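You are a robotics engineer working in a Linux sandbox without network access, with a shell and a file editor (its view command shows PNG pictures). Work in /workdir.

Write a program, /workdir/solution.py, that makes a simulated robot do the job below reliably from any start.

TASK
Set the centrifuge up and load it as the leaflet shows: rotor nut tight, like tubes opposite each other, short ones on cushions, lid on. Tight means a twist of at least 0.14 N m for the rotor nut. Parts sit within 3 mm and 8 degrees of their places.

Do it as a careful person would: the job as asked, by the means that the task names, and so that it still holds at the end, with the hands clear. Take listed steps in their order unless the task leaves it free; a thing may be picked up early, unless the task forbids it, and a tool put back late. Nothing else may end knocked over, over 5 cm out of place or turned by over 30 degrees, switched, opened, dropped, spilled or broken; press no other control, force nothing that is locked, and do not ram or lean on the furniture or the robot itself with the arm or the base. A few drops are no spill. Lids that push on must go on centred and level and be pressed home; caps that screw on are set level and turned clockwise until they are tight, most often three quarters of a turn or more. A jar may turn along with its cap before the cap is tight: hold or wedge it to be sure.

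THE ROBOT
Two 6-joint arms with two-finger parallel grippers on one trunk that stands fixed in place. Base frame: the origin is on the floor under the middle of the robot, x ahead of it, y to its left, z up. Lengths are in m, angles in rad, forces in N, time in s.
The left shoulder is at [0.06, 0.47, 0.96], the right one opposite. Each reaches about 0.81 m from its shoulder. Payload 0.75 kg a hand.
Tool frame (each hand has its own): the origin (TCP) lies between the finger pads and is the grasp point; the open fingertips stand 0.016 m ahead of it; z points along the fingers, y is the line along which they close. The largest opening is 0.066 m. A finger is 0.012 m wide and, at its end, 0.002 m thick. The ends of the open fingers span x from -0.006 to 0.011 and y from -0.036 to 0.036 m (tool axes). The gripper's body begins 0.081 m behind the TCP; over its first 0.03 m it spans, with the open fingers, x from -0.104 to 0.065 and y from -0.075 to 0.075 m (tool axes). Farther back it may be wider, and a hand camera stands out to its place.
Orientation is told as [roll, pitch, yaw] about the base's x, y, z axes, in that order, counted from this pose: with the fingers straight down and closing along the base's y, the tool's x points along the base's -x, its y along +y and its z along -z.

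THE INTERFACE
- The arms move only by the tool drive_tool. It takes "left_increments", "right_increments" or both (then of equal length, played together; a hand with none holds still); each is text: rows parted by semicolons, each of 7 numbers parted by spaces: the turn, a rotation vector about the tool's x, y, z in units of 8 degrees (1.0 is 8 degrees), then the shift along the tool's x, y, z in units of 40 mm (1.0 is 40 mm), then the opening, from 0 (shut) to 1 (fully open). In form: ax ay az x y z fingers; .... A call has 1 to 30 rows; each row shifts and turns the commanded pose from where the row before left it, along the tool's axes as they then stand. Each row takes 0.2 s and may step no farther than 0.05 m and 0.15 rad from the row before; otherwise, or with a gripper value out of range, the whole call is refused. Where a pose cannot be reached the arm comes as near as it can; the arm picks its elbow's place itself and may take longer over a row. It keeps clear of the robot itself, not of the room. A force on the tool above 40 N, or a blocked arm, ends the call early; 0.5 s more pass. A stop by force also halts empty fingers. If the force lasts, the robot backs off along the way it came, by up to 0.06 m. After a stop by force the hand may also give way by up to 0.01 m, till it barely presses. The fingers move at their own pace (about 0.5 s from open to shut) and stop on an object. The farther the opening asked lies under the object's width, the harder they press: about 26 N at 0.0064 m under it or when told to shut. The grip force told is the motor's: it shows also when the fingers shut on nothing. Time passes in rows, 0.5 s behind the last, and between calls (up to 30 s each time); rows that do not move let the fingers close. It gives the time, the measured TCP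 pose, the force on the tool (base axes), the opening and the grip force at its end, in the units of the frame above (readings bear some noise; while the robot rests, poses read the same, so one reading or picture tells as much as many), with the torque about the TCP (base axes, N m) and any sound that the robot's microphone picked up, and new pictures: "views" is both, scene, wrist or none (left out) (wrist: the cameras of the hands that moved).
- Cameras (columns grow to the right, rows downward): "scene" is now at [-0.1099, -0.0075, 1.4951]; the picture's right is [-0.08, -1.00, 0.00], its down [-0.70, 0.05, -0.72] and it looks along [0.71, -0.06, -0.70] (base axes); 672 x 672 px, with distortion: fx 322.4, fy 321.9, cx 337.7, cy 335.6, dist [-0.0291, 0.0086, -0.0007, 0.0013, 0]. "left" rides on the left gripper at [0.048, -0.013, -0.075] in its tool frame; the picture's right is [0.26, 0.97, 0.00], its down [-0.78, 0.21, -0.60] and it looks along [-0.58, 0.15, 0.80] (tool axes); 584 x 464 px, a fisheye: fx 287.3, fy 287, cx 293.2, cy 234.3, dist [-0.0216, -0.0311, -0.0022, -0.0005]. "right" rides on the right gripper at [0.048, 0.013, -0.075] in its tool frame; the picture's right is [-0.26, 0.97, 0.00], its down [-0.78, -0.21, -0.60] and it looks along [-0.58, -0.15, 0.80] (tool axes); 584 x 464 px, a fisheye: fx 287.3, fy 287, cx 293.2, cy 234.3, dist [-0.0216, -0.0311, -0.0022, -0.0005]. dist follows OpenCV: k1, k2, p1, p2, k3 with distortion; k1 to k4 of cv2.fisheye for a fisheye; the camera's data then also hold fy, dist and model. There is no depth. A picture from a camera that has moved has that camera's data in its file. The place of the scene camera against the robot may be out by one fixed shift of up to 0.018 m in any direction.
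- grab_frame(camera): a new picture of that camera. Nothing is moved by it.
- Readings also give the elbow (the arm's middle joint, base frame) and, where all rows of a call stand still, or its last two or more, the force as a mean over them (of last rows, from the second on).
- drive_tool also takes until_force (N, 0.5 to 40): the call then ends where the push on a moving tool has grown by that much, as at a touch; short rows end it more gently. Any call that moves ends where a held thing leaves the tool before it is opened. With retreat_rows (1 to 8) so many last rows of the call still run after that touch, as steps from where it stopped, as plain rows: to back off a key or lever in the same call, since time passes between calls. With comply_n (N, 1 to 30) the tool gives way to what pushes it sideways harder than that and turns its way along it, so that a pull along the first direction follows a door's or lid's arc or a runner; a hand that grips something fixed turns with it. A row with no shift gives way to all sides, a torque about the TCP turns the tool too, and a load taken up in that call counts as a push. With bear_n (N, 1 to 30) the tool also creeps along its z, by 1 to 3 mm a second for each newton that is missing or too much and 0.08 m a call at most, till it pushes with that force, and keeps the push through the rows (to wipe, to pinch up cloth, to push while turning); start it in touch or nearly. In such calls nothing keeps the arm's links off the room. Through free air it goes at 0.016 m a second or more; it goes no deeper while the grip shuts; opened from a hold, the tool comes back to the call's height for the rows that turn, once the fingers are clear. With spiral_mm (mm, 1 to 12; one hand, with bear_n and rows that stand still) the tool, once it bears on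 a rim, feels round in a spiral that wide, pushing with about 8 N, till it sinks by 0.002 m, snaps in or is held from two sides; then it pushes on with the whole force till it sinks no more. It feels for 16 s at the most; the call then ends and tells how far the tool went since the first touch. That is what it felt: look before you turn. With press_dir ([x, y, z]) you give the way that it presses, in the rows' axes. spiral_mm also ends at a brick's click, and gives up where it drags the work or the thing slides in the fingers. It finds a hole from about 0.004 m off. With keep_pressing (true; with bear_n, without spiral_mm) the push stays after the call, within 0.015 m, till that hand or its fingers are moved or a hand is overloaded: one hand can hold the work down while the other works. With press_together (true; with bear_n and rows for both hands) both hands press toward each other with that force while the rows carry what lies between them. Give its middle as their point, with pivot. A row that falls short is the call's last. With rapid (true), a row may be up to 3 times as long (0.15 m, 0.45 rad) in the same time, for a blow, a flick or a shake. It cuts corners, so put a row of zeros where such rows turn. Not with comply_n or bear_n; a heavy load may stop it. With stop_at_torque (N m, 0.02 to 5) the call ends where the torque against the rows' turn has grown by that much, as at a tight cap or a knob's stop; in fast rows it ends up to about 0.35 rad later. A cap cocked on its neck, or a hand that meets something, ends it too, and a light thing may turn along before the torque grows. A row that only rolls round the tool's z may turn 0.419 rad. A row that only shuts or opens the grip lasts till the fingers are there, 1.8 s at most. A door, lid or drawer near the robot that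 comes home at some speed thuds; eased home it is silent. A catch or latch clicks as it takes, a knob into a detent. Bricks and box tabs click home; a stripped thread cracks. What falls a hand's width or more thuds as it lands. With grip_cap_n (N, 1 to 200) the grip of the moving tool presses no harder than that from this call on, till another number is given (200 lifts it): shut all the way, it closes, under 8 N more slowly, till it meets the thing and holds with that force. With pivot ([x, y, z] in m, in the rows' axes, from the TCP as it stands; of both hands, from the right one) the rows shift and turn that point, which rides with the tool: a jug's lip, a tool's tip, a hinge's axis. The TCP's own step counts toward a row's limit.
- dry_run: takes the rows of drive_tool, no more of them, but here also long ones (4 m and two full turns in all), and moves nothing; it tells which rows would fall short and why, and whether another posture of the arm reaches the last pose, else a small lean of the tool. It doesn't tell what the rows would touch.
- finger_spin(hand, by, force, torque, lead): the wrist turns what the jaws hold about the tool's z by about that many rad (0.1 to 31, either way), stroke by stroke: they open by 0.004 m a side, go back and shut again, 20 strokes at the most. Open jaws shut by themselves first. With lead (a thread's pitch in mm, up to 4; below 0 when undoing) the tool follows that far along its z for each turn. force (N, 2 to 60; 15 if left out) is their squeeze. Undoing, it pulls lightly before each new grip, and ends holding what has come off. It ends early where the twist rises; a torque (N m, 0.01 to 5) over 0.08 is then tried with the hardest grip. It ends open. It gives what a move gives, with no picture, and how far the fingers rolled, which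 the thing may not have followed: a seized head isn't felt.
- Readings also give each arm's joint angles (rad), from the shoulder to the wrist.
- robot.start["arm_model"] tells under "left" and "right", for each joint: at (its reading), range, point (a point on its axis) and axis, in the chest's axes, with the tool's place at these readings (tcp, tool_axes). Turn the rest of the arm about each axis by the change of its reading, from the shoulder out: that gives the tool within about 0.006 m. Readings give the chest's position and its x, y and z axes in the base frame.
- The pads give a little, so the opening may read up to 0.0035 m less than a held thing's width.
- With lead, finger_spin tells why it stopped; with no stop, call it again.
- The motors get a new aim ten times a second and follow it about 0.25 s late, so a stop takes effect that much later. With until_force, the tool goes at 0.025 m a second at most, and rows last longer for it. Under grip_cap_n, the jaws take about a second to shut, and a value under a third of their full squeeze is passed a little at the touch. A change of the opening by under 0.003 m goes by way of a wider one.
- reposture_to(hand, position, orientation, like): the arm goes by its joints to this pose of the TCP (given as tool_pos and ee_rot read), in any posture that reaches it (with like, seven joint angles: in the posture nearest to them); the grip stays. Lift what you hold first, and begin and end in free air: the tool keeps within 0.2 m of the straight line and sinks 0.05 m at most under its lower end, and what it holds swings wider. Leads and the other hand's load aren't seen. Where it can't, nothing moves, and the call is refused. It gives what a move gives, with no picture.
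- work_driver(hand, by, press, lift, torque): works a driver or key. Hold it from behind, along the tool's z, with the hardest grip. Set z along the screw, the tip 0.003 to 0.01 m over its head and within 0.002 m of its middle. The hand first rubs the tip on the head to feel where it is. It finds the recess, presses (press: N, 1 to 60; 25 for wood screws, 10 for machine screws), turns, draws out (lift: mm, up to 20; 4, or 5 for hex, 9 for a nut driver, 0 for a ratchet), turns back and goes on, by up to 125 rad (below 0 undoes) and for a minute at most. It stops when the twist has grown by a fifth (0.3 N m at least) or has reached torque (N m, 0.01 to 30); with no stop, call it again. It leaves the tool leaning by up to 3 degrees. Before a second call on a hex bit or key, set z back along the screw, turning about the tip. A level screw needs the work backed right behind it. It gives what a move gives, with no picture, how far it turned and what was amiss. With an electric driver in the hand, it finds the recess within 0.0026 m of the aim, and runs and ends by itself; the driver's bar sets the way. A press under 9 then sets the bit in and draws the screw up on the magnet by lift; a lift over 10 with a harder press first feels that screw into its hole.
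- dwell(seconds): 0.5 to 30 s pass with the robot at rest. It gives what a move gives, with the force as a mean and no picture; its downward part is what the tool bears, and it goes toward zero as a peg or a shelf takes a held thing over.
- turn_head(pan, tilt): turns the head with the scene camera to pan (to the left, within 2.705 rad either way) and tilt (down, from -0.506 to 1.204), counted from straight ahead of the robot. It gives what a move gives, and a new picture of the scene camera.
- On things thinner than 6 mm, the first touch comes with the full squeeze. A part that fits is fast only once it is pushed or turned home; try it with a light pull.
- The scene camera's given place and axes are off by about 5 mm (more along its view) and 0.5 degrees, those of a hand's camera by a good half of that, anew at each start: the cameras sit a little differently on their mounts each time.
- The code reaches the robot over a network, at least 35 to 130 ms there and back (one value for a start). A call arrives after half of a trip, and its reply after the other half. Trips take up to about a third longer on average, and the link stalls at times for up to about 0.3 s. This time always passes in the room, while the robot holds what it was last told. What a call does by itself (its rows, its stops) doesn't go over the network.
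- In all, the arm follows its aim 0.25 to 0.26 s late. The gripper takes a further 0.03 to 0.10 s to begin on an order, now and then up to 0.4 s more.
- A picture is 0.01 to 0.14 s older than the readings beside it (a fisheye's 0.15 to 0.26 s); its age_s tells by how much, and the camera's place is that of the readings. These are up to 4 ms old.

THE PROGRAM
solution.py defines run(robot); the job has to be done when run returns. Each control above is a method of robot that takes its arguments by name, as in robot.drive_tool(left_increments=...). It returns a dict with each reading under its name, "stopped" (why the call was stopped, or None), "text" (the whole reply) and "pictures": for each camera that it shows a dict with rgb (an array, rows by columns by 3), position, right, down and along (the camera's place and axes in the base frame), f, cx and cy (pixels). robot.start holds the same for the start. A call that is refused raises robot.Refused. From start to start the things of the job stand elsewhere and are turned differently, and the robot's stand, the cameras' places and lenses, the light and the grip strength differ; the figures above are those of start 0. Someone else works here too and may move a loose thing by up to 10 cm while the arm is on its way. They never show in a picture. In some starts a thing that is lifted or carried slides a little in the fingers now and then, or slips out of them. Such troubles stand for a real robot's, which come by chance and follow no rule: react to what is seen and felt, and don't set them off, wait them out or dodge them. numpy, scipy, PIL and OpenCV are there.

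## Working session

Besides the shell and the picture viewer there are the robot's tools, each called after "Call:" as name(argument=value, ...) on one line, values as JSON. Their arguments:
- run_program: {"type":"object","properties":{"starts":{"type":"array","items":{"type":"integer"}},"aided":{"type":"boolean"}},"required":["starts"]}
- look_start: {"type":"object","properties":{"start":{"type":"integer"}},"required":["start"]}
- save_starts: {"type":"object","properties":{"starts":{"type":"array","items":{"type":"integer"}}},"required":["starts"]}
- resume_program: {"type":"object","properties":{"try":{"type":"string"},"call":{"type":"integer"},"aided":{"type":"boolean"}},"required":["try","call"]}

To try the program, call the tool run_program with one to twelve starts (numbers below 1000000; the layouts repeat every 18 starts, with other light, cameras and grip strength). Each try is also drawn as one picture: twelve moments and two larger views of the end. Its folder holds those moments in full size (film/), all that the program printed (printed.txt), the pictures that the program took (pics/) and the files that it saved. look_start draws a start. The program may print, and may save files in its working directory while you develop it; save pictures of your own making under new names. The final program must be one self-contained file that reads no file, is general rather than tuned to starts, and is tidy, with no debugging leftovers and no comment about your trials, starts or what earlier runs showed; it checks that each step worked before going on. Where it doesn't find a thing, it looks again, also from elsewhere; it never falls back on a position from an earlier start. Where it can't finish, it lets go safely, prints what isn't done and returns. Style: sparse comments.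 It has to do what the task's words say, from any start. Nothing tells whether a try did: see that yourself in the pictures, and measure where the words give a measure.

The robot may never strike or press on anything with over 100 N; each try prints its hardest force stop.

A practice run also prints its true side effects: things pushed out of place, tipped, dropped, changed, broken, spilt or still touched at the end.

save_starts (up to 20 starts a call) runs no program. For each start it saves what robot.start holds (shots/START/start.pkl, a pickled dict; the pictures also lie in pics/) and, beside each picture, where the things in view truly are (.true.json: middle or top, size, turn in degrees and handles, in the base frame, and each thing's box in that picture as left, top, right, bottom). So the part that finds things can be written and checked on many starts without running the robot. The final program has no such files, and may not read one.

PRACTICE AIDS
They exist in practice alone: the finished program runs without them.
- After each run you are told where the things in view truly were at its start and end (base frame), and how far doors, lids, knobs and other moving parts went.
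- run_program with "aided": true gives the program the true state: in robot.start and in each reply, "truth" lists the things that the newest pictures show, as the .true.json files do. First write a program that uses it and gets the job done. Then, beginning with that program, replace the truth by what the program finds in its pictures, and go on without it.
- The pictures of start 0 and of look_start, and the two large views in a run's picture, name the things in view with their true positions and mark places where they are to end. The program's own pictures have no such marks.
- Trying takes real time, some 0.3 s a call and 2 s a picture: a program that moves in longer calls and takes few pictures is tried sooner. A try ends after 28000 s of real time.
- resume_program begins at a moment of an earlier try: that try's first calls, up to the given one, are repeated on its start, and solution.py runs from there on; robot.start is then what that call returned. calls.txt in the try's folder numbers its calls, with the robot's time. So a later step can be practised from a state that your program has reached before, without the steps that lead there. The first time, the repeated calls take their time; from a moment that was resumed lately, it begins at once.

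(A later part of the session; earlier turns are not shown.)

```bash
cd /workdir && cat src/p5_bench.py src/p6_plan.py
```

```text
# ---------------------------------------------------------------- what stands on the table

def likeness(view, kind, T):
    """How well the best blob of a picture fits a part in a pose, and that blob."""
    middle = carry(T, kind.middle)
    blobs = view.blobs(kind.hue)
    if not blobs or view.at(view.blind, view.project(middle)):
        return 0.0, None
    expected = Blob(view.project(carry(T, kind.patch)))
    size = np.linalg.norm(expected.axes)
    leeway = view.f[0] * (0.012 + 0.005 / norm(middle - pos(view.T))) + 0.15 * size
    misfits = [(norm(b.middle - expected.middle) / leeway) ** 2
               + (np.linalg.norm(b.axes - expected.axes) / (0.16 * size + 0.5)) ** 2 for b in blobs]
    return np.exp(-min(misfits)) * min(1, size / 8), blobs[int(np.argmin(misfits))]


class Bench:
    def __init__(self):
        self.machine, self.leaflet, self.trays, self.parts = Part(None, None), None, [], []
        self.missed = []

    def all(self, kind, seated=False):
        return [p for p in self.parts if p.kind is kind and p.seated == seated]

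    def floor(self, points):
        """The height of the surface under points."""
        height = np.zeros(np.shape(points)[:-1])
        for tray in self.trays:
            height[(abs(carry(inv(tray), points)[..., :2]) < TRAY_HALF).all(-1)] = TRAY_FLOOR
        P = carry(inv(self.machine.T), points)[..., :2]
        height[(abs(P - BODY_MIDDLE) < BODY_HALF).all(-1)] = DECK
        height[norm(P) < BOWL] = SHAFT_TOP if self.all(ROTOR, True) else BOWL_FLOOR
        return TABLE + height

    def gap(self, points, without=(), limit=0.03):
        """How far points are from everything but the table top, up to a limit."""
        P = np.reshape(points, (-1, 3))
        gap = np.minimum(box_gap(P[:, 0] - 0.17, P[:, 2] - 0.9), limit)
        if self.leaflet is not None:
            gap = np.minimum(gap, leaflet_gap(carry(inv(self.leaflet), P)))
        low = np.flatnonzero(P[:, 2] < TABLE + 0.165 + limit)
        solids = ([(self.machine.T, 0.24, machine_gap)] + [(tray, 0.2, tray_gap) for tray in self.trays]
                  + [(p.T, np.hypot(p.kind.radius, p.kind.length), p.kind.gap) for p in self.parts if p not in without])
        P = P[low]
        squares = (P ** 2).sum(1)
        for T, reach, solid in solids:
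            near = squares - 2 * P @ pos(T) + pos(T) @ pos(T) < (reach + limit) ** 2
            if near.any():
                gap[low[near]] = np.minimum(gap[low[near]], solid(carry(inv(T), P[near])))
        return gap.reshape(np.shape(points)[:-1])

    def casing(self, eye):
        """What shows of the centrifuge itself."""
        return deck_outline(eye) if self.all(ROTOR, True) else machine_outline(eye)

    def rotor_showing(self, eye):
        E, T = rotor_outline(eye), inv(self.machine.T) @ self.all(ROTOR, True)[0].T
        return E[seen_through(placed(T, E), carry(T, eye), RECESS - 2 * MM, DECK)]

    def landmark(self, eye):
        """The outline that the seats are found by: the centrifuge's, then that of its rim and its rotor."""
        for rotor in self.all(ROTOR, True):
            T = inv(self.machine.T) @ rotor.T
            return np.vstack([rim_outline(eye), placed(T, self.rotor_showing(carry(inv(T), eye)))])
        return machine_outline(eye)

    def rotor_turn(self):
        return heading(inv(self.machine.T) @ self.all(ROTOR, True)[0].T)

    def turn_rotor(self, by):
        """The rotor turns freely on the spindle and takes its load along."""
        M, rotor = self.machine.T, self.all(ROTOR, True)[0]
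        rotor.T = M @ move(0, 0, ROTOR_FOOT) @ rz(self.rotor_turn() + by)
        for part in (p for p in self.parts if p.seated and p.kind.lies):
            part.T = M @ rz(by) @ inv(M) @ part.T

    def in_sight(self, view, part):
        return (not view.at(view.blind, view.project(part.middle()))
                and self.gap(np.linspace(part.middle(), pos(view.T), 60), [part]).min() > 0)

    def unhidden(self, view, part):
        """A picture without the places where other things stand in front of a part."""
        def away(thing):
            return norm(thing.middle() - pos(view.T))

        hulls = [hull for p in self.parts if p is not part and p.kind.radius < 0.05 and away(p) < away(part) for hull in p.hulls()]
        if machine_gap(carry(inv(self.machine.T), np.linspace(pos(part.T), pos(view.T), 40))).min() < 0 and not self.aboard(part):
            hulls.append(carry(self.machine.T, BODY_CORNERS))
        return view.without(hulls)

    def aboard(self, part):
        return self.floor(part.middle()) > TABLE + TRAY_RIM

    def forget(self, part):
        self.parts.remove(part)
        self.missed.append(part)

    def guesses(self, view, blob, kind):
        """Poses in which a part could rest so as to show as a blob."""
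        rests = [(kind.middle[2], [np.eye(4)])]
        if kind.lies:
            rests.append((kind.radius, rz(np.arange(12 if kind.length > 0.03 else 6) * 30 * DEG) @ ry(np.pi / 2)))
        for (height, turns), level in itertools.product(rests, (0, TRAY_FLOOR, BOWL_FLOOR, SHAFT_TOP, DECK)):
            P = view.on_level(blob.middle, TABLE + level + height)
            size = blob.area * (norm(P - pos(view.T)) / view.f[0]) ** 2 / (np.ptp(kind.patch[:, 0]) * np.ptp(kind.patch, axis=0)[1:])
            if (size.max() > 0.4 and size.min() < 2 and abs(self.floor(P) - TABLE - level) < MM and 0.23 < P[0] < 0.85
                    and (level == SHAFT_TOP or self.gap(P) > min(kind.grip_radius, height) / 2)):
                for R in turns:
                    T = move(P) @ R @ move(-kind.middle)
                    yield move(P - view.on_level(Blob(view.project(carry(T, kind.patch))).middle, P[2])) @ T

    def find(self, views, kind, least):
        """Adds the parts of a kind that the pictures show and that are not yet known."""
        known = [likeness(view, p.kind, p.T) for view in views for p in self.parts if p.kind.hue == kind.hue]
        used, options, found = {blob for score, blob in known if score > 0.1}, [], []
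        for view in views:
            for blob in view.blobs(kind.hue):
                guesses = [] if blob in used else [(likeness(view, kind, T)[0], T) for T in self.guesses(view, blob, kind)]
                guesses.sort(key=lambda guess: -guess[0] * (1 + axis(guess[1])[2]))
                options += [(T, [likeness(v, kind, T) for v in views]) for score, T in guesses[:3] if score > 0.25]
        while options:
            scores = [sum(s for s, blob in marks if blob not in used) * (0.75 + 0.25 * axis(T)[2]) for T, marks in options]
            T, marks = options.pop(int(np.argmax(scores)))
            surplus = sum(p.kind is kind for p in self.parts) >= kind.count
            if max(scores) < least * (1 + 0.1 * len(views) * surplus):
                break
            part = Part(kind, T)
            seen = [(v, blob) for v, (s, blob) in zip(views, marks) if s > 0.1 and blob not in used]
            used |= {blob for _, blob in seen}
            matched = self.refine(sorted((v for v, _ in seen), key=lambda v: norm(pos(v.T) - pos(T)))[:3], part, 6 * MM)
            part.score = max(scores), matched  #D
            misled = sum(p.kind is kind and norm(p.middle() - part.middle()) < 0.012 for p in self.missed)
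            if misled < 3 and (self.gap(part.middle()) > 2 * MM or self.floor(part.middle()) == TABLE + SHAFT_TOP):
                self.parts.append(part)
                found.append(part)
        return found

    def refine(self, views, part, reach):
        """Fits a resting part to pictures. Returns the share of its outline that was matched."""
        kind, about, shifts = part.kind, move(part.middle()), steps(reach, max(reach / 6, 1.5 * MM))
        if part.lying():
            part.T = search(views, kind.outline, part.T, grid(0, 0, steps(np.pi, 0.1), shifts[::2], shifts[::2], 0), about)
        elif kind is not ROTOR and axis(part.T)[2] > np.cos(8 * DEG):
            part.T = about @ move(-kind.middle)
        turns = steps(0.52, 0.08) if kind is ROTOR else 0
        T = search(views, kind.outline, part.T, grid(0, 0, turns, shifts, shifts, 0), about)
        sway = 5 if kind is ROTOR or part.lying() else 1.5
        part.T, matched = fit(views, kind.outline, T, spread([sway, sway, 10], [5, 5, 1.5]), move(carry(T, kind.middle)))
        return matched


# ---------------------------------------------------------------- choosing grips, ways and viewpoints

TILTS, TURNS = steps(90 * DEG, 5 * DEG), np.arange(24) * 15 * DEG
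EASY, HOPELESS = 5, 45
GAPE, CARRY_HEIGHT = 0.010, TABLE + 0.14


class Seat:
    """A part's place on a host. Heights count up its axis: the rims that it passes on its way in, where it is let go,
    and how far in it must have got by then. Seated, it is out of sight up to sunk."""

    def __init__(self, kind, host, local, rims, release, enough, sunk=0.0, gape=0.008):
        self.kind, self.host, self.local, self.part = kind, host, local, None
        self.rims, self.release, self.enough, self.sunk, self.gape = rims, release, enough, sunk, gape

    def pose(self, height=0.0):
        return self.host.T @ self.local @ move(0, 0, height)

    def offset(self, part):
        return pos(inv(self.pose()) @ part.T)

    def showing(self, height):
        def outline(eye):
            E = self.kind.outline(eye)
            E[:, 6:] *= self.kind is not CUSHION
            return E[E[:, 2] + height > self.sunk - MM] if self.sunk else E
        return outline


class Stopover(Seat):
    """A place to stand a part on for a while."""

    def __init__(self, kind, point):
        super().__init__(kind, Part(None, move(point)), np.eye(4), (0.0,), -0.007, 0.006, gape=0.022)


def first(option):
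    return option[0]


def raised(T, floor):
    """Tool poses, lifted a little where the fingertips would touch a surface."""
    tips = carry(T, finger_hulls(0.02)[0][:4])[..., 2].min(-1)
    return move(0, 0, np.clip(floor + 2 * MM - tips, 0, 4 * MM)) @ T


def grips(kind):
    """The tool in a part's frame, for all tilts about the line of the pads and all turns round the part."""
    return raised(move(0, 0, kind.grip_height) @ rz(TURNS) @ ry(np.pi - TILTS[:, None]) @ move(-PAD), 0)


def awkward(kind):
    """A cost for each tilt of the grip: the hand's camera should see a slim part a little from the side."""
    tilts = TILTS[:, None] / DEG - 22 * kind.lies
    return np.minimum((tilts / 45) ** 2, 2.9) + (tilts < -6 - 6 * kind.lies)


def strain(q):
    nearness = np.minimum(q - LOW, HIGH - q)
    cost = 3 * np.exp(-np.maximum(nearness, 0) / 0.08).sum(-1) + 0.1 * abs(q[..., 3]) + 0.05 * abs(q[..., 5])
    return np.where(nearness.min(-1) > 0, cost, np.inf)


def standoff(T):
    """The pose from which the camera sees a grip's place from clear above everything."""
    back = T @ move(0, 0, -min(0.1 / max(-axis(T)[2], 0.1), 0.17))
    return move(0, 0, max(0.02, CARRY_HEIGHT + 0.02 - back[2, 3])) @ back


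class Planner:
    def __init__(self, bench):
        self.bench = bench

    def crowding(self, arm, poses, opening, without):
        """Grows from 0 to 10 as the hand's margin to its surroundings is used up."""
        P = hand_points(arm.side, opening)
        margin = 3 * MM + 0.08 * np.minimum(0.0165 - P[:, 2], 0.12)
        W = carry(poses, P)
        gap = np.minimum(self.bench.gap(W, without, 0.013), W[..., 2] - TABLE + 2 * MM)
        return 10 * np.maximum(1 - gap / margin, 0).max(-1) ** 2

    def cost(self, arm, stages, opening, without=(), extra=0.0):
        cost = np.max([strain(arm.joints(T)) for T in stages], 0) + extra
        for T in stages:
            hopeful = cost < HOPELESS
            if hopeful.any():
                cost[hopeful] += self.crowding(arm, T[hopeful], opening, without)
        return cost

    def grasps(self, part):
        T = part.T @ grips(part.kind)
        return raised(T, self.bench.floor(part.middle())) if part.lying() else T

    def pick_costs(self, arm, part, without=()):
        T = self.grasps(part)
        extra = (0.3 * strain(arm.joints(move(0, 0, 0.06) @ T)) + np.where(axis(T)[..., 2] < -0.2, 0, np.inf)
                 + 30 * np.maximum(abs(T[..., 2, 1]) - abs(axis(part.T)[2]) * 0.2, 0) ** 2)
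        if part.kind is ROTOR:
            extra[:, abs(wrap(TURNS + 90 * DEG, 60 * DEG)) > DEG] = np.inf
        return self.cost(arm, [T], 2 * part.kind.grip_radius + GAPE, [part, *without], extra)

    def hold_costs(self, arm, seat, holds, without):
        stages = [seat.pose(height) @ holds for height in (max(seat.release, 0), seat.rims[0] + 0.02)]
        return self.cost(arm, stages, 2 * seat.kind.grip_radius + seat.gape, without, np.where(axis(stages[0])[..., 2] < -0.2, 0, np.inf))

    def put_costs(self, arm, seat, without):
        """What each grip will cost at a seat, where the part may be turned about its axis."""
        period = 4 if seat.kind is ROTOR else 1
        cost = self.hold_costs(arm, seat, grips(seat.kind), without).reshape(len(TILTS), -1, period).min(1)
        return np.tile(cost, len(TURNS) // period) + awkward(seat.kind)

    def grip(self, arm, part, seat):
        """The cost and the tool pose of the best grip that takes a part to a seat."""
        T = self.grasps(part)
        cost = self.pick_costs(arm, part) + self.put_costs(arm, seat, [part])
        best = np.unravel_index(np.argmin(cost + 0.05 * abs(arm.joints(T) - arm.q).sum(-1)), cost.shape)
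        return cost[best], T[best]

    def spin(self, arm, seat):
        """The cost and the turn about its axis with which the held part is best put in its seat."""
        spins = rz(TURNS[::4] if seat.kind is ROTOR else TURNS)
        cost = self.hold_costs(arm, seat, spins @ inv(arm.hold), [arm.held])
        best = np.argmin(cost + 0.05 * abs(arm.joints(seat.pose() @ spins @ inv(arm.hold)) - arm.q).sum(-1))
        return cost[best], spins[best]

    def stopovers(self, part, deck=True):
        """Free places on the table, on the trays and on the corners of the centrifuge."""
        bench, M = self.bench, self.bench.machine.T
        P = pos(grid(0, 0, 0, np.arange(0.29, 0.66, 0.02), steps(0.54, 0.02), 0))
        P = P[(abs(P[:, 1] - M[1, 3]) > np.where(P[:, 0] > M[0, 3], 0.25, 0.17)) & (norm(P - part.middle() * [1, 1, 0]) > 0.13)]
        P[:, 2] = bench.floor(P)
        points = []
        for side in (P[:, 1] > M[1, 3], P[:, 1] < M[1, 3]):
            room = (bench.gap(P + 0.008 * UP, [part], part.kind.radius + 0.06) - 0.03 * norm(P - [0.42, M[1, 3], TABLE])) * side
            for _ in range(6):
                if room.max() > part.kind.radius:
                    points.append(P[room.argmax()])
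                    room[norm(P - points[-1]) < 0.08] = 0
        if deck and part.kind.radius < 0.02:
            corners = carry(M, [[x, y, DECK] for x in (-0.094, 0.094) for y in (-0.094, 0.094)])
            points += list(corners[bench.gap(corners + 0.022 * UP, [part]) > 0.02])
        return [Stopover(part.kind, point) for point in points]

    def relay(self, arms, part, onward=None, deck=True):
        """The cost, arm, part and place of the best move to somewhere from which a part is handier."""
        picks, options = {arm: self.pick_costs(arm, part) for arm in arms}, [(np.inf, None, part, None)]
        for place in self.stopovers(part, deck):
            there = Part(part.kind, place.pose())
            for arm in (a for a in arms if picks[a].min() < min(options, key=first)[0]):
                now = (picks[arm] + self.put_costs(arm, place, [part])).min()
                if now < min(options, key=first)[0]:
                    later = min((self.pick_costs(a, there, [part]) + (onward[a] if onward else awkward(part.kind))).min() for a in arms)
                    options.append((max(now, later) + 0.2 * min(now, later), arm, part, place))
        return min(options, key=first)

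    def clearing(self, arms, part):
        """The best move of a neighbour that is in the way of taking a part."""
        near = [p for p in self.bench.parts if not p.seated and p is not part and norm(p.middle() - part.middle()) < 0.16]
        tables = {arm: self.pick_costs(arm, part, near) + awkward(part.kind) + 0.02 * np.minimum(self.pick_costs(arm, part), 99) for arm in arms}
        arm = min(arms, key=lambda a: tables[a].min())
        T = self.grasps(part).reshape(-1, 4, 4)[tables[arm].argmin()]
        hand = carry(T, hand_points(arm.side, 2 * part.kind.grip_radius + GAPE))
        gap, blocker = min([(p.kind.gap(carry(inv(p.T), hand)).min(), p) for p in near] + [(0.01, None)], key=first)
        if blocker is None:
            return np.inf, None, part, None
        cost, *rest = self.relay(arms, blocker, deck=False)
        return max(cost, tables[arm].min()), *rest

    def next_move(self, arms, seats):
        """The arm, part and place of the easiest move that brings the filling of some seats nearer."""
        parts = [p for p in self.bench.parts if not p.seated and any(p.kind is seat.kind for seat in seats)]
        picks = {(arm, part): self.pick_costs(arm, part) for arm in arms for part in parts}
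        puts = {(arm, seat): self.put_costs(arm, seat, parts) for arm in arms for seat in seats}
        costs = np.array([[[(picks[arm, part] + puts[arm, seat]).min() if part.kind is seat.kind else np.inf
                            for arm in arms] for seat in seats] for part in parts])
        match = [[part.kind is not seat.kind for seat in seats] for part in parts]
        pairs = zip(*linear_sum_assignment(np.minimum(costs.min(2), 15) + 100 * np.array(match)))
        i, j = min(((i, j) for i, j in pairs if not match[i][j]), key=lambda pair: costs[pair].min())
        options = [(costs[i, j].min(), arms[costs[i, j].argmin()], parts[i], seats[j])]
        if options[0][0] > EASY:
            cost, *rest = self.relay(arms, parts[i], {arm: puts[arm, seats[j]] for arm in arms})
            options.append((cost + 3, *rest))
        if min(options, key=first)[0] > EASY + 3:
            cost, *rest = self.clearing(arms, parts[i])
            options.append((cost + 5, *rest))
        note('options', parts[i].kind.name, pos(parts[i].T).round(3), [(round(o[0], 1), o[1] and o[1].side[0], o[2].kind.name, o[3] and pos(o[3].pose()).round(3).tolist()) for o in options])  #D
        cost, *best = min(options, key=first)
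        if cost > HOPELESS:
            raise Trouble('no hand can get at the %s' % parts[i].kind.name)
        return best

    def room_needed(self, arms):
        """How far the centrifuge must come forward for a hand to get at each part behind it."""
        bench, M = self.bench, self.bench.machine.T
        most = carry(M, BODY_CORNERS)[:, 0].min() - 0.19
        shifts = [shift for shift in (0, 0.02, 0.038, 0.055, 0.07, 0.085, 0.1) if shift < most + 0.005]
        shut_in = [p for p in bench.parts if p.middle()[0] > M[0, 3] + 0.05 and abs(p.middle()[1] - M[1, 3]) < 0.25]
        costs = {part: [] for part in shut_in}
        for shift in shifts:
            bench.machine.T = move(-shift, 0, 0) @ M
            if min(machine_gap(carry(inv(bench.machine.T), [p.middle() for p in bench.parts]))) < 0.02 and shift:
                break
            for part in (p for p in shut_in if min(costs[p], default=np.inf) > EASY - 1):
                costs[part].append(min((self.pick_costs(arm, part, bench.parts) + awkward(part.kind)).min() for arm in arms))
        bench.machine.T = M
        note('room', [(p.kind.name, np.round(c, 1).tolist()) for p, c in costs.items() if len(c) > 1])  #D
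        needs = {part: shifts[np.argmin(np.array(c) + 50 * np.array(shifts[:len(c)]))] for part, c in costs.items()}
        return {part: shift for part, shift in needs.items() if shift and costs[part][0] > EASY + 1}

    def apart(self, arm, q, other, other_q):
        """The gap between two arms for each of the first one's postures, against all of the other's."""
        def cloud(a, joints):
            hand = carry(a.pose(joints), hand_points(a.side, a.opening)[::7])
            return np.concatenate([hand, a.forearm(joints)], 1), np.repeat([0.01, 0.045], [hand.shape[1], 7])

        (P, r), (Q, s) = cloud(arm, np.atleast_2d(q)), cloud(other, np.atleast_2d(other_q))
        return np.array([(cdist(points, Q.reshape(-1, 3)) - r[:, None] - np.tile(s, len(Q))).min() for points in P])

    def headroom(self, arm, q):
        P = hand_points(arm.side, max(arm.opening, arm.grip * STROKE))[::2]
        if arm.held:
            P = np.vstack([P, carry(arm.hold, np.vstack(arm.held.kind.hulls))])
        W = carry(arm.pose(q), P)
        return np.minimum(self.bench.gap(W, [arm.held]), W[..., 2] - TABLE - 0.09).min(-1)

    def way(self, arm, goal):
        """Joint angles from here to a goal, arching as high as needed to clear everything."""
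        s = np.linspace(0, 1, int(abs(goal - arm.q).max() / 0.06) + 4)[:, None]
        options = []
        for rise in (0, 0.08, 0.16, 0.28, 0.45):
            path = arm.q + s * (goal - arm.q) - rise * np.sqrt(4 * s * (1 - s)) * np.eye(6)[1]
            room = self.headroom(arm, path)
            options.append((room[1:-1].min(), path[1:]))
            if options[-1][0] >= min(0.025, room[0] - MM, room[-1] - MM):
                break
        return max(options, key=first)[1]

    def viewpoints(self, arm, target, distance):
        """Postures that show a point from clear above the table, and how steeply each looks down."""
        toward = target - SHOULDER[arm.side]
        turn, tilt, roll = np.array(list(itertools.product(steps(0.6, 0.3), np.arange(-0.45, 1.3, 0.15), steps(2.6, 0.65)))).T
        R = aim(np.arctan2(toward[1], toward[0]) + turn, tilt) @ rz(roll)
        C = R @ arm.mount @ rx(0.12)
        q = arm.joints(move(target - pos(C) - distance * axis(C)) @ R)
        good = (slack(q) > 0.05) & (axis(C)[:, 2] < -0.5)
        P = carry(arm.pose(q[good]), hand_points(arm.side, STROKE)[::5])
        good[good] = ((P[..., 2].min(1) > CARRY_HEIGHT) & (self.bench.gap(P).min(1) > 0.029)
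                      & (abs(P[..., 1]).max(1) < max(0.58, abs(target[1]) + 0.08)))
        return q[good], -axis(C)[good, 2]
```

```bash
cd /workdir && cat src/p7_see.py src/p8_job.py
```

```text
# ---------------------------------------------------------------- moving about and looking

def neutral(view, machine):
    """The camera's colour cast, from the grey bowl."""
    colour = np.median(view.at(view.rgb, view.project(carry(machine, hoop(0.06, BOWL_FLOOR, 60, ANY)[:, :3]))), 0)
    return colour / colour.mean()


def spot_machine(view, near, reach, swing):
    """The centrifuge's pose by its recess and its label, searched for round a pose."""
    shifts = grid(0, 0, 0, *(steps(r, 5 * MM if r > 0.15 else 4 * MM) for r in reach), 0)
    T = search([view], lambda eye: hoop(RECESS, DECK, 60, DARK), near, shifts)
    return search([view], label_outline, T, grid(0, 0, steps(swing, 0.03), 0, 0, 0))


class Station:
    def __init__(self, robot):
        self.robot, self.bench = robot, Bench()
        self.planner, self.arms = Planner(self.bench), [Arm(robot, side) for side in SHOULDER]
        self.arms[0].twin, self.arms[1].twin = self.arms[::-1]
        self.scene_white, self.scene_fix, self.watcher = 1.0, np.eye(4), None

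    def home(self, arm):
        return arm.joints(move(SHOULDER[arm.side] + [0.22, 0, 0.09]) @ aim(0, 0))

    def nearest(self, point):
        return min(self.arms, key=lambda arm: norm(point - SHOULDER[arm.side]))

    def travel(self, arm, goal, opening=None):
        twin = arm.twin
        for _ in range(3):
            path = self.planner.way(arm, np.clip(goal, LOW, HIGH))
            if self.planner.apart(arm, path[::2], twin, twin.q).min() < 0.04:
                twin.follow(self.planner.way(twin, self.home(twin)))
                self.watcher = None
            if opening is not None:
                arm.grip = opening / STROKE
            if not arm.follow(path, 0.7 if arm.held else 1.1):
                return
            self.lift(arm)
        raise Trouble('the %s arm was stopped on its way' % arm.side)

    def lift(self, arm, first_step=0.01 * UP):
        T = move(first_step) @ arm.pose()
        lowest = carry(T @ arm.hold, np.vstack(arm.held.kind.hulls))[:, 2].min() if arm.held else T[2, 3] - 0.03
        arm.glide(T, move(0, 0, max(0.005, CARRY_HEIGHT - lowest)) @ T)

    def park(self, arm):
        if abs(arm.q - self.home(arm)).max() > 0.1:
            self.travel(arm, self.home(arm))

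    def overview(self):
        view = View(self.robot.grab_frame(camera='scene')['pictures']['scene'], self.scene_white)
        view.T = self.scene_fix @ view.T
        return view.without([hull for arm in self.arms for hull in arm.hulls()])

    def wake(self):
        for arm in self.arms:
            arm.reposture(self.home(arm))
            arm.find_mount()

    def find_machine(self):
        for pan, tilt in ((0, 0.85), (0.3, 0.8), (-0.3, 0.8)):
            picture = self.robot.turn_head(pan=pan, tilt=tilt)['pictures']['scene']
            view = View(picture)
            T = spot_machine(view, move(0.45, 0, TABLE), (0.2, 0.4), np.pi)
            T, matched = fit([view], machine_outline, T, spread([0, 0, 5], [20, 20, 0]), spans=(4, 3, 2, 2))
            if matched > 0.6:
                self.bench.machine.T, self.scene_white = T, neutral(view, T)
                return View(picture, self.scene_white)
        raise Trouble('the centrifuge was not found')

    def find_furniture(self, view):
        bench, y = self.bench, self.bench.machine.T[1, 3]
        shifts = steps(0.08, 8 * MM), steps(0.13, 8 * MM), 0
        bench.leaflet = search([view], leaflet_outline, move(0.77, y, TABLE), grid(0, 0, steps(0.28, 0.04), *shifts))
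        turns = np.concatenate([steps(0.2, 0.04), steps(0.2, 0.04) + np.pi])
        bench.trays = [search([view], tray_outline, move(0.45, y + side, TABLE), grid(0, 0, turns, *shifts))
                       for side in (0.33, -0.33)]

    def calibrate(self):
        """Fits the arms' errors and the centrifuge's place to all sightings of it."""
        machine = self.bench.machine

        def residuals(x):
            M, found = move(x[0], x[1], TABLE) @ rz(x[2]), [(x[:2] - pos(machine.T)[:2]) / 0.02]
            for arm, errors in zip(self.arms, x[3:].reshape(2, -1)):
                found.append(errors / ERROR_SPREAD)
                if arm.sightings:
                    q, camera = map(np.array, zip(*arm.sightings))
                    miss = untwist(inv(M @ camera) @ true_pose(arm.side, q, errors) @ arm.mount)
                    found.append((miss / spread(0.25, 1)).ravel())
            return np.concatenate(found)

        x = np.concatenate([pos(machine.T)[:2], [heading(machine.T)], *(arm.errors for arm in self.arms)])
        x = least_squares(residuals, x, loss='soft_l1', f_scale=2, x_scale=0.01, max_nfev=12).x
        machine.T = move(x[0], x[1], TABLE) @ rz(x[2])
        for arm, errors in zip(self.arms, x[3:].reshape(2, -1)):
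            arm.errors = errors

    def get_bearings(self, arm):
        """Looks at the centrifuge from postures far apart, to learn what the arm's readings miss."""
        views, visited, machine = [], [], self.bench.machine
        for _ in range(10):
            q, steep = self.planner.viewpoints(arm, pos(machine.T) + 0.08 * UP, 0.24 if arm.sightings else 0.31)
            novelty = cdist(q * [3, 3, 2, 1, 1.5, 0.6], np.array(visited) * [3, 3, 2, 1, 1.5, 0.6]).min(1) if visited else -strain(q)
            visited.append(q[np.argmax(novelty - 0.4 * strain(q) - 0.05 * abs(q - arm.q).sum(1) + np.minimum(steep, 0.75) * 4)])
            self.travel(arm, visited[-1])
            view, reach = arm.look(), 0.17 if len(arm.sightings) < 2 else 0.05
            turns = steps(reach, 0.014)
            T = search([view], machine_outline, machine.T, grid(turns, turns, steps(0.7 * reach, 0.03), 0, 0, steps(reach / 8, 0.02)), view.T)
            T, matched = fit([view], machine_outline, T, spread(4, 20), view.T, (12, 8, 6, 4, 3, 2, 2), machine.T)
            note('bearing', arm.side, round(matched, 2), len(view.outline(machine_outline, T)), six(inv(view.T) @ T @ inv(machine.T) @ view.T))  #D
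            if matched > 0.85 and len(view.outline(machine_outline, T)) > 120:
                if not arm.sightings:
                    arm.white = neutral(view, T)
                else:
                    views.append((view, inv(T) @ view.T))
                arm.sightings.append((arm.q, inv(T) @ view.T))
                self.calibrate()
            if len(arm.sightings) >= 6:
                return views
        raise Trouble('the %s hand camera could not make out the centrifuge' % arm.side)

    def look_at(self, arm, target, distance, shun=()):
        q, steep = self.planner.viewpoints(arm, target, distance)
        if not len(q):
            return []
        cost = 4 * (1 - steep) + 0.3 * strain(q) + 0.1 * abs(q - arm.q).sum(1)
        for view in shun:
            cost += 2 * np.exp(-(norm(pos(arm.pose(q) @ arm.mount) - pos(view.T)) / 0.1) ** 2)
        arm.fix = np.eye(4)
        self.travel(arm, q[cost.argmin()], None if arm.held else STROKE)
        return [arm.look()]

    def sweep(self, arm, shun=()):
        y, places = self.bench.machine.T[1, 3], ((0.64, 0.08), (0.65, 0.28), (0.62, 0.48), (0.38, 0.48), (0.38, 0.27))
        return [view for x, side in places
                for view in self.look_at(arm, np.array([x, y - MIRROR[arm.side] * side, TABLE]), 0.32, shun)]

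    def survey(self):
        self.wake()
        scene = self.find_machine()
        self.find_furniture(scene)
        told, views, sightings = self.bench.machine.T, [], []
        for arm in self.arms:
            sightings += self.get_bearings(arm)
            self.park(self.arms[0])
        self.scene_fix = self.bench.machine.T @ inv(told)
        scene.T, self.bench.leaflet = self.scene_fix @ scene.T, self.scene_fix @ self.bench.leaflet
        for view, camera in sightings:
            view.T = self.bench.machine.T @ camera
        for arm in self.arms[::-1]:
            views += self.sweep(arm)
            self.park(arm)
        for i, tray in enumerate(self.scene_fix @ np.array(self.bench.trays)):
            near = [view for view in views if norm(pos(view.T) - pos(tray)) < 0.42]
            self.bench.trays[i] = fit(near, tray_outline, tray, spread([0, 0, 3], [10, 10, 0]), spans=(10, 7, 5, 3))[0]
        for kind in KINDS:
            self.bench.find([scene, *views, *(view for view, _ in sightings)], kind, 0.6)
        note('machine', six(self.bench.machine.T), [(e.errors[18:] / MM).round(1) for e in self.arms])  #D
        for p in self.bench.parts: note('part', p.kind.name, np.round(p.score, 2), six(p.T))  #D

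    def hunt(self, kind):
        """Looks for missing parts, first round where one was last, then all over the table."""
        bench, views = self.bench, []

        def searches():
            for last in [p.middle() for p in bench.missed if p.kind is kind][-1:] * 3:
                yield self.look_at(self.nearest(last), np.array([*last[:2], bench.floor(last)]), 0.3, views)
            for arm in self.arms * 2:
                yield self.sweep(arm, views) + self.look_at(arm, pos(bench.machine.T) + BOWL_FLOOR * UP, 0.3, views)
                self.park(arm)
                yield [self.overview()]

        search_on = searches()
        while sum(p.kind is kind for p in bench.parts) < kind.count:
            new = next(search_on, None)
            if new is None:
                raise Trouble('the %s was not found' % kind.name)
            views += new
            for p in bench.find(views, kind, 0.5):  #D
                note('hunted', kind.name, len(views), six(p.T), p.score)  #D

    def notice(self, view, wanted):
        """Brings the other loose parts up to date with a picture."""
        bench = self.bench
        for part in [p for p in bench.parts if not p.seated and p is not wanted]:
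            if norm(part.middle() - pos(view.T)) > 0.3 or not bench.in_sight(view, part):
                continue
            patch = view.project(carry(part.T, part.kind.patch))
            if likeness(view, part.kind, part.T)[0] > 0.2 and part.kind.radius < 0.05:
                bench.refine([view], part, 3 * MM)
            elif not view.at(view.blind, patch).any():
                if view.at(view.mask(part.kind.hue), 0.7 * patch + 0.3 * patch.mean(0)).mean() < 0.1:
                    note('gone', part.kind.name, six(part.T))  #D
                    bench.forget(part)
        for kind in KINDS:
            if sum(p.kind is kind for p in bench.parts) < kind.count:
                for p in bench.find([view], kind, 0.5):  #D
                    note('new', kind.name, six(p.T), p.score)  #D

    def uncluttered(self, view):
        things = [p for p in self.bench.parts if p.kind not in (ROTOR, LID) and self.bench.aboard(p) or p.kind is ROTOR and not p.seated]
        return view.without([hull for p in things for hull in p.hulls()] + view.arm.twin.hulls())

    def anchor(self, view, shape):
        """Corrects a hand's pose by where its camera sees the centrifuge."""
        arm, M, clear = view.arm, self.bench.machine.T, self.uncluttered(view)
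        T, matched = fit([clear], shape, M, spread(0.7, 3), view.T, (9, 6, 4, 3, 2, 2))
        if matched < 0.7:
            turns = steps(0.045, 0.015)
            T = search([clear], shape, M, grid(turns, turns, turns[1::2], 0, 0, steps(0.008, 0.008)), view.T)
            T, matched = fit([clear], shape, T, spread(1, 4), view.T, prior=M)
        note('  anchor', shape.__name__[:4], arm.side, round(matched, 2), len(clear.outline(shape, T)), six(inv(view.T) @ T @ inv(M) @ view.T))  #D
        if shape.__name__ == 'landmark': show('anchor', clear, shape, T)  #D
        if matched < 0.55 or len(clear.outline(shape, T)) < 40:
            return False
        arm.correct(M @ inv(T))
        view.T = M @ inv(T) @ view.T
        return True

    def track(self, rotor, views):
        """Finds how the rotor is turned on its spindle."""
        bench, shifts = self.bench, steps(2 * MM, 2 * MM)
        for view in views:
            self.anchor(view, bench.casing)
        clear = [self.uncluttered(view) for view in views]
        T = search(clear, bench.rotor_showing, rotor.T, grid(0, 0, steps(30 * DEG, DEG), shifts, shifts, 0), sigma=spread(6, 2))
        T, matched = fit(clear, bench.rotor_showing, T, spread([0.5, 0.5, 5], 1.5), spans=(4, 3, 2, 2))
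        note('  track %.2f' % matched, [len(v.outline(bench.rotor_showing, T)) for v in clear], six(inv(rotor.T) @ T), '%.1f' % (bench.rotor_turn() / DEG))  #D
        bench.turn_rotor(heading(inv(rotor.T) @ T) if matched > 0.4 else 0)

    def relocate(self, arm, near):
        """Finds the centrifuge anew once it has moved, and takes along what is in it."""
        bench, views = self.bench, []
        for reach in (0.03, 0.11, 0.11):
            views += self.look_at(arm, pos(near) + 0.08 * UP, 0.26 + reach / 2, views)
            for view in views[-1:]:
                view = view.without(arm.twin.hulls() + (arm.twin.held.hulls() if arm.twin.held else []))
                T = spot_machine(view, near, (reach, reach), 0.6)
                T, matched = fit([view], bench.casing, T, spread([1, 1, 5], [10, 10, 3]), spans=(9, 6, 4, 3, 2, 2))
                note('relocate', round(matched, 2), six(inv(bench.machine.T) @ T))  #D
                if matched > 0.6:
                    shift = move(*pos(T)[:2], TABLE) @ rz(heading(T)) @ inv(bench.machine.T)
                    for part in [p for p in bench.parts if bench.aboard(p) and p is not arm.twin.held] + [bench.machine]:
                        part.T = shift @ part.T
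                    return
        raise Trouble('the centrifuge was lost from sight')

    def watch(self, arm, busy):
        """Brings an idle arm to where its camera sees the other hand's work from the side, clear of its postures."""
        target, across = pos(self.bench.machine.T) + DECK * UP, arm.twin.pose(busy[-1])[:3, 1]
        q, steep = map(np.concatenate, zip(*(self.planner.viewpoints(arm, target, d) for d in (0.27, 0.32, 0.38, 0.45))))
        line_of_sight = target - pos(arm.pose(q) @ arm.mount)
        cost = (6 * abs(steep - 0.7) + 0.3 * strain(q) + 0.15 * abs(q - arm.q).sum(1) + 15 * norm(line_of_sight)
                + 8 * norm(pos(arm.pose(q)) - SHOULDER[arm.side]) - 3 * np.minimum(abs(unit(line_of_sight) @ across), 0.5))
        q = q[np.argsort(cost)]
        busy = np.vstack([busy, self.planner.way(arm.twin, busy[0])[::3]])
        for goal in (goal for goal in q if self.planner.apart(arm, goal, arm.twin, busy)[0] > 0.055):
            if abs(goal - arm.q).max() > 0.15 or self.watcher is not arm:
                arm.fix = np.eye(4)
                self.travel(arm, goal, STROKE)
            self.watcher = arm
            return
        note('no watcher')  #D
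        self.watcher = None
        self.park(arm)

    def sight(self, arm, own=None):
        """Pictures of the bowl from a working hand and from the watching one, each set right by the centrifuge."""
        views = [own or arm.look()] + ([arm.twin.look()] if self.watcher is arm.twin else [])
< truncated lines 275-284 >
..., [0, 0, kind.grip_height]) * [1, 0, 1], unit(axis(hold) * [1, 0, 1])
    T = twist([*np.cross(axis(hold), direction), 0, 0, 0]) @ hold
    return move(point - carry(T, [0, 0, kind.grip_height])) @ T


class Handler(Station):
    def approach(self, arm, part, seat):
        """Brings the open hand over a part, and looks at it from there."""
        bench, kind = self.bench, part.kind
        arm.fix, self.watcher = np.eye(4), None if self.watcher is arm else self.watcher
        T = self.planner.grip(arm, part, seat)[1]
        for _ in range(3):
            self.travel(arm, arm.joints(standoff(T)), 2 * kind.grip_radius + GAPE)
            view, before = arm.look(), part.T
            self.notice(view, part)
            view = bench.unhidden(view, part)
            matched = bench.refine([view], part, 8 * MM)
            show('far', view, kind.outline, part.T)  #D
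            note('far', kind.name, arm.side, '%.2f' % matched, '%.2f' % likeness(view, kind, part.T)[0], len(view.outline(kind.outline, part.T)), six(part.T), ((pos(part.T) - pos(before)) / MM).round(1))  #D
            if matched < 0.35:
                part.T = before
                bench.forget(part)
                raise Trouble('the %s is not where it was' % kind.name)
            cost, T = self.planner.grip(arm, part, seat)
            note('  grip', round(cost, 1), six(inv(T) @ part.T), arm.joints(T).round(2))  #D
            if cost > HOPELESS:
                break
            if norm(untwist(inv(T) @ arm.pose())[:3]) < 0.6:
                return view, T
        raise Trouble('no grip was found on the %s' % kind.name)

    def pick(self, arm, part, seat):
        bench, kind = self.bench, part.kind
        far, T = self.approach(arm, part, seat)
        arm.glide(move(0, 0, 0.065) @ T, move(0, 0, 0.028) @ T)
        near, before = bench.unhidden(arm.look(), part), part.T
        bench.refine([far, near], part, 0)
        part.T, matched = fit([near], kind.outline, part.T, spread(0.5, [3, 3, 0.5]), move(part.middle()), (3, 2, 2))
        show('near', near, kind.outline, part.T)  #D
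        note('  near %.2f' % matched, len(near.outline(kind.outline, part.T)), ((pos(part.T) - pos(before)) / MM).round(1), six(part.T))  #D
        if matched < 0.3:
            bench.forget(part)
            raise Trouble('the %s is not where it was' % kind.name)
        T = move(carry(part.T, [0, 0, kind.grip_height]) - carry(before, [0, 0, kind.grip_height])) @ T
        arm.settle(T, spread(1.5, [0.7, 1, 1]))
        arm.jaws(0)
        note('  shut %.1f' % (arm.opening / MM), six(inv(arm.pose() @ move(PAD)) @ T @ move(PAD)))  #D
        if not -6.5 * MM < arm.opening - 2 * kind.grip_radius < 4 * MM:
            bench.forget(part)
            raise Trouble('the fingers missed the %s' % kind.name)
        arm.held, arm.hold, arm.source = part, gripped(kind, inv(arm.pose()) @ part.T), pos(part.T)
        self.lift(arm, 0.03 * UP if part.lying() else (0.06 if bench.aboard(part) else 0.03) * axis(part.T))

    def find_held(self, arm, views, seat):
        """The pose of the held part in pictures, also where it has slid or swung in the fingers."""
        part = arm.held
        shape, about, sigma = seat.showing(seat.offset(part)[2]), arm.pose() @ move(PAD), spread([1.5, 4, 1.5], [2, 1, 2])
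        if part.kind.lies:
            T, lean = part.T, steps(0.05, 0.0125)
            for twists in (grid(0, steps(0.3, 0.025), 0, steps(7 * MM, MM), 0, steps(9 * MM, 1.5 * MM)),
                           grid(lean, 0, lean, 0, steps(MM, 0.5 * MM), 0),
                           grid(0, steps(0.15, 0.0125), 0, steps(3 * MM, 0.5 * MM), 0, steps(4 * MM, MM))):
                T = search(views, shape, T, twists, about, 1.2 * sigma)
            T, matched = fit(views, shape, T, 1.2 * sigma, about, (3, 2, 2, 2), part.T)
        else:
            T = search(views, shape, part.T, grid(0, 0, steps(0.3, 0.03), 0, 0, 0)) if part.kind is ROTOR else part.T
            T, matched = fit(views, shape, T, sigma, about, (8, 6, 4, 3, 2, 2))
            if matched < 0.75:
                slid = search(views, shape, T, grid(0, steps(0.35, 0.05), 0, steps(0.008, 0.002), 0, steps(0.01, 0.002)), about)
                slid, better = fit(views, shape, slid, sigma, about)
                note('  slid %.2f %.2f' % (matched, better), six(inv(about) @ slid @ inv(T) @ about))  #D
                T = slid if better > matched + 0.08 else T
        for v in views: show('held', v, shape, T)  #D
        note('  held %.2f' % matched, [len(v.outline(shape, T)) for v in views], six(inv(about) @ T @ inv(part.T) @ about), 'to seat', six(inv(seat.pose()) @ T))  #D
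        return T

    def measure(self, arm, seat, earlier=None):
        """Finds the held part against its seat. An earlier picture shows the same hold before another background."""
        part, own = arm.held, arm.look()
        views = [own] if isinstance(seat, Stopover) else self.sight(arm, own)
        if not views:
            return False
        arm.correct(np.eye(4))
        if earlier:
            earlier.T = own.T
        if earlier or not part.kind.lies:
            part.T = self.find_held(arm, (views if own in views else [own]) + ([earlier] if earlier else []), seat)
            arm.hold = inv(arm.pose()) @ part.T
        if own not in views:
            shape = seat.showing(seat.offset(part)[2])
            T, matched = fit(views, shape, part.T, spread(0.5, [3, 3, 2]), move(part.middle()), (8, 6, 4, 3, 2, 2))
            for v in views: show('held', v, shape, T)  #D
            note('  watched %.2f' % matched, [len(v.outline(shape, T)) for v in views], six(inv(part.T) @ T), 'to seat', six(inv(seat.pose()) @ T))  #D
            arm.correct(T @ inv(part.T))
        if seat.host.kind is SLEEVE:
            clear, host = [view.without(part.hulls()) for view in views], seat.host
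            T, matched = fit(clear, collar_outline, host.T, spread(0, [0.7, 0.7, 0.3]), spans=(4, 3, 2, 2))
            note('  host %.2f' % matched, six(inv(host.T) @ T))  #D
            show('host', clear[0], collar_outline, T)  #D
            host.T = T if matched > 0.55 else host.T
        return True

    def lower(self, arm, seat, spin, aside):
        """Feeds the held part down its seat's axis in even steps. Returns whether it went all the way."""
        owed, free = 0.0, arm.bias
        for _ in range(50):
            *off, height = seat.offset(arm.held)
            note('   lower', six(inv(seat.pose() @ spin) @ arm.held.T)[:2], (seat.offset(arm.held) / MM).round(1), arm.force, round(owed / MM))  #D
            free = arm.bias if owed < MM else free
            if height < seat.release + MM or owed > (2 * MM if isinstance(seat, Stopover) and height < 3 * MM else 6 * MM):
                break
            to_rim = min((height - rim for rim in seat.rims if height > rim), default=None)
            if to_rim is None:
                step, off = 10 * MM if height < seat.rims[-1] - 6 * MM else 5 * MM, 0.5 * np.array(off)
            else:
                step, off = 5 * MM if to_rim < 4.5 * MM else (to_rim - 2.5 * MM) / np.ceil((to_rim - 2.5 * MM) / 0.007), aside
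            step = min(step, height - seat.release + MM)
            if arm.nudge(seat.pose() @ move(*off, height - step) @ spin @ inv(arm.hold)):
                break
            owed = max(0, owed + 0.7 * step - height + seat.offset(arm.held)[2])
        arm.bias = free
        return seat.offset(arm.held)[2] < seat.release + MM

    def poise(self, arm, seat):
        """Holds the part over its seat, measured. Returns its turn about the seat's axis."""
        for _ in range(3):
            cost, spin = self.planner.spin(arm, seat)
            if cost > HOPELESS:
                break
            ready, home = (seat.pose(height) @ spin @ inv(arm.hold) for height in (seat.rims[0] + 0.022, seat.release))
            above = move(0, 0, max(0.02, CARRY_HEIGHT - carry(ready @ arm.hold, np.vstack(seat.kind.hulls))[:, 2].min())) @ ready
            note('place', seat.kind.name, round(cost, 1), arm.joints(ready).round(2))  #D
            if not isinstance(seat, Stopover):
                self.watch(arm.twin, arm.joints(np.array([above, ready, home])))
            self.travel(arm, arm.joints(above))
            earlier = arm.look() if seat.kind.lies else None
            arm.glide(ready)
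            found = self.measure(arm, seat, earlier)
            if found and axis(arm.held.T) @ axis(seat.pose()) > np.cos(10 * DEG):
                return spin
            self.lift(arm)
            if not found:
                self.relocate(arm.twin, self.bench.machine.T)
        raise Trouble('the %s could not be held over its place' % seat.kind.name)

    def insert(self, arm, seat):
        for attempt in range(6):
            spin = self.poise(arm, seat)
            aside = 1.2 * MM * (attempt > 1) * np.array([np.cos(attempt * 90 * DEG), np.sin(attempt * 90 * DEG)])
            if not (self.lower(arm, seat, spin, aside) and seat.kind.lies or isinstance(seat, Stopover)):
                arm.slacken()
                self.measure(arm, seat)
            x, y, height = seat.offset(arm.held)
            if height < seat.enough and (np.hypot(x, y) < 4.5 * MM or isinstance(seat, Stopover)):
                return spin
            note('blocked', attempt)  #D
            self.lift(arm, max(seat.rims[0] + 0.012 - height, 0.008) * axis(seat.pose()))
        raise Trouble('the %s would not go in' % seat.kind.name)

    def place(self, arm, seat):
        bench, part = self.bench, arm.held
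        spin = self.insert(arm, seat)
        if seat.sunk and seat.kind is not CUSHION and abs(bench.rotor_turn() - ROTOR_TURN) > 3 * DEG:
            height = seat.offset(part)[2]
            note('turn back %.1f' % (bench.rotor_turn() / DEG))  #D
            for _ in range(2):
                bench.turn_rotor(np.clip(ROTOR_TURN - bench.rotor_turn(), -3 * DEG, 3 * DEG))
                arm.nudge(seat.pose(height) @ spin @ inv(arm.hold))
        arm.slacken()
        part.T, arm.held = seat.pose(), None
        arm.jaws(2 * seat.kind.grip_radius + seat.gape)
        self.lift(arm, 0.02 * axis(seat.pose()))
        if not isinstance(seat, Stopover):
            self.inspect(arm, seat, part)
            part.seated, seat.part = True, part

    def inspect(self, arm, seat, part):
        """Makes sure that a part has stayed in its seat."""
        views, shape, kind = self.sight(arm), seat.showing(0), seat.kind
        part.T = seat.pose()
        if not views:
            return
        if kind is CUSHION:
            collar = views[0].project(carry(seat.host.T, hoop(0.0098, SLEEVE.length, 36, ANY)[:, :3]))
            note('  collar %.2f' % views[0].at(views[0].mask(None), collar).mean())  #D
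            show('after', views[0], collar_outline, seat.host.T)  #D
            if views[0].at(views[0].mask(None), collar).mean() > 0.2:
                part.T = seat.pose(seat.enough)
                raise Trouble('the cushion has not gone down its sleeve')
            return
        T = search(views, shape, part.T, grid(0, 0, 0, 0, 0, np.arange(-0.004, seat.enough + 0.01, 0.002)))
        T, matched = fit(views, shape, T, spread(1, 1), move(part.middle()))
        x, y, z = carry(inv(part.T) @ T, [0, 0, kind.length]) - [0, 0, kind.length]
        for v in views: show('after', v, shape, T)  #D
        note('  after %.2f' % matched, [len(v.outline(shape, T)) for v in views], six(inv(seat.pose()) @ T), np.array([x, y, z]) / MM)  #D
        if matched < 0.3:
            self.bench.forget(part)
            raise Trouble('the %s is not in its place' % kind.name)
        part.T = move(carry(T, [0, 0, kind.length]) - carry(part.T, [0, 0, kind.length])) @ part.T
        if np.hypot(x, y) > 4.5 * MM or z > min(seat.enough, 4 * MM):
            part.T = T
            raise Trouble('the %s does not sit right' % kind.name)

    def lay_down(self, arm, point):
        """Lets the held part go just over a free place, however it hangs in the fingers."""
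        part, (turn, tilt) = arm.held, np.array(list(itertools.product(TURNS, steps(0.6, 0.3)))).T
        R = aim(turn, tilt)
        low = carry(R, np.vstack([carry(arm.hold, np.vstack(part.kind.hulls)), hand_points(arm.side, STROKE)]))[..., 2].min(1)
        middle = carry(R @ arm.hold, [[0, 0, part.kind.length / 2]])[:, 0]
        T = move(point - middle * [1, 1, 0] + (2 * MM - low)[:, None] * UP) @ R
        T = T[self.planner.cost(arm, [T], arm.opening + GAPE, [part], 100 * (middle[:, 2] - low)).argmin()]
        self.travel(arm, arm.joints(move(0, 0, 0.14) @ T))
        arm.glide(move(0, 0, 0.015) @ T)
        arm.settle(T, spread(3, 1.5), 0.006)
        arm.held = None
        self.bench.forget(part)
        arm.jaws(arm.opening + 2 * GAPE)
        self.lift(arm)

    def recover(self):
        """Gets the hands up and empty after something has gone wrong."""
        for arm in self.arms:
            if arm.held and arm.opening < arm.held.kind.grip_radius:
                self.bench.forget(arm.held)
                arm.held = None
            if not arm.held and arm.pose()[2, 3] < CARRY_HEIGHT:
                arm.jaws(arm.opening + GAPE)
                self.lift(arm)
        for arm in (a for a in self.arms if a.held):
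            self.lift(arm)
            places = self.planner.stopovers(arm.held, False) or [Stopover(arm.held.kind, arm.source)]
            place = min(places, key=lambda place: min(self.planner.spin(arm, place)[0], HOPELESS) + norm(pos(place.pose()) - SHOULDER[arm.side]))
            try:
                self.place(arm, place)
            except Trouble:
                if not arm.held or arm.opening < arm.held.kind.grip_radius:
                    raise
                self.lay_down(arm, pos(place.pose()))

    def bring(self, arm, part, seat):
        self.pick(arm, part, seat)
        self.place(arm, seat)
        snapshot(self)  #D

    def persist(self, step, done, tries):
        """Repeats a step till a goal is reached, setting things right after each mishap."""
        mishap = None
        for _ in range(tries):
            try:
                if mishap:
                    self.recover()
                mishap = None
                if done():
                    return
                step()
            except (Trouble, self.robot.Refused) as trouble:
                print(trouble)
                note('TROUBLE', trouble)  #D
                mishap = trouble
        if mishap or not done():
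            raise mishap or Trouble('too many tries')

    def fill(self, seats):
        def step():
            empty = [seat for seat in seats if not seat.part]
            for kind in (k for k in KINDS if any(seat.kind is k for seat in empty)):
                self.hunt(kind)
            self.bring(*self.planner.next_move(self.arms, empty))

        self.persist(step, lambda: all(seat.part for seat in seats), 3 * len(seats) + 7)
        return [seat.part for seat in seats]
```

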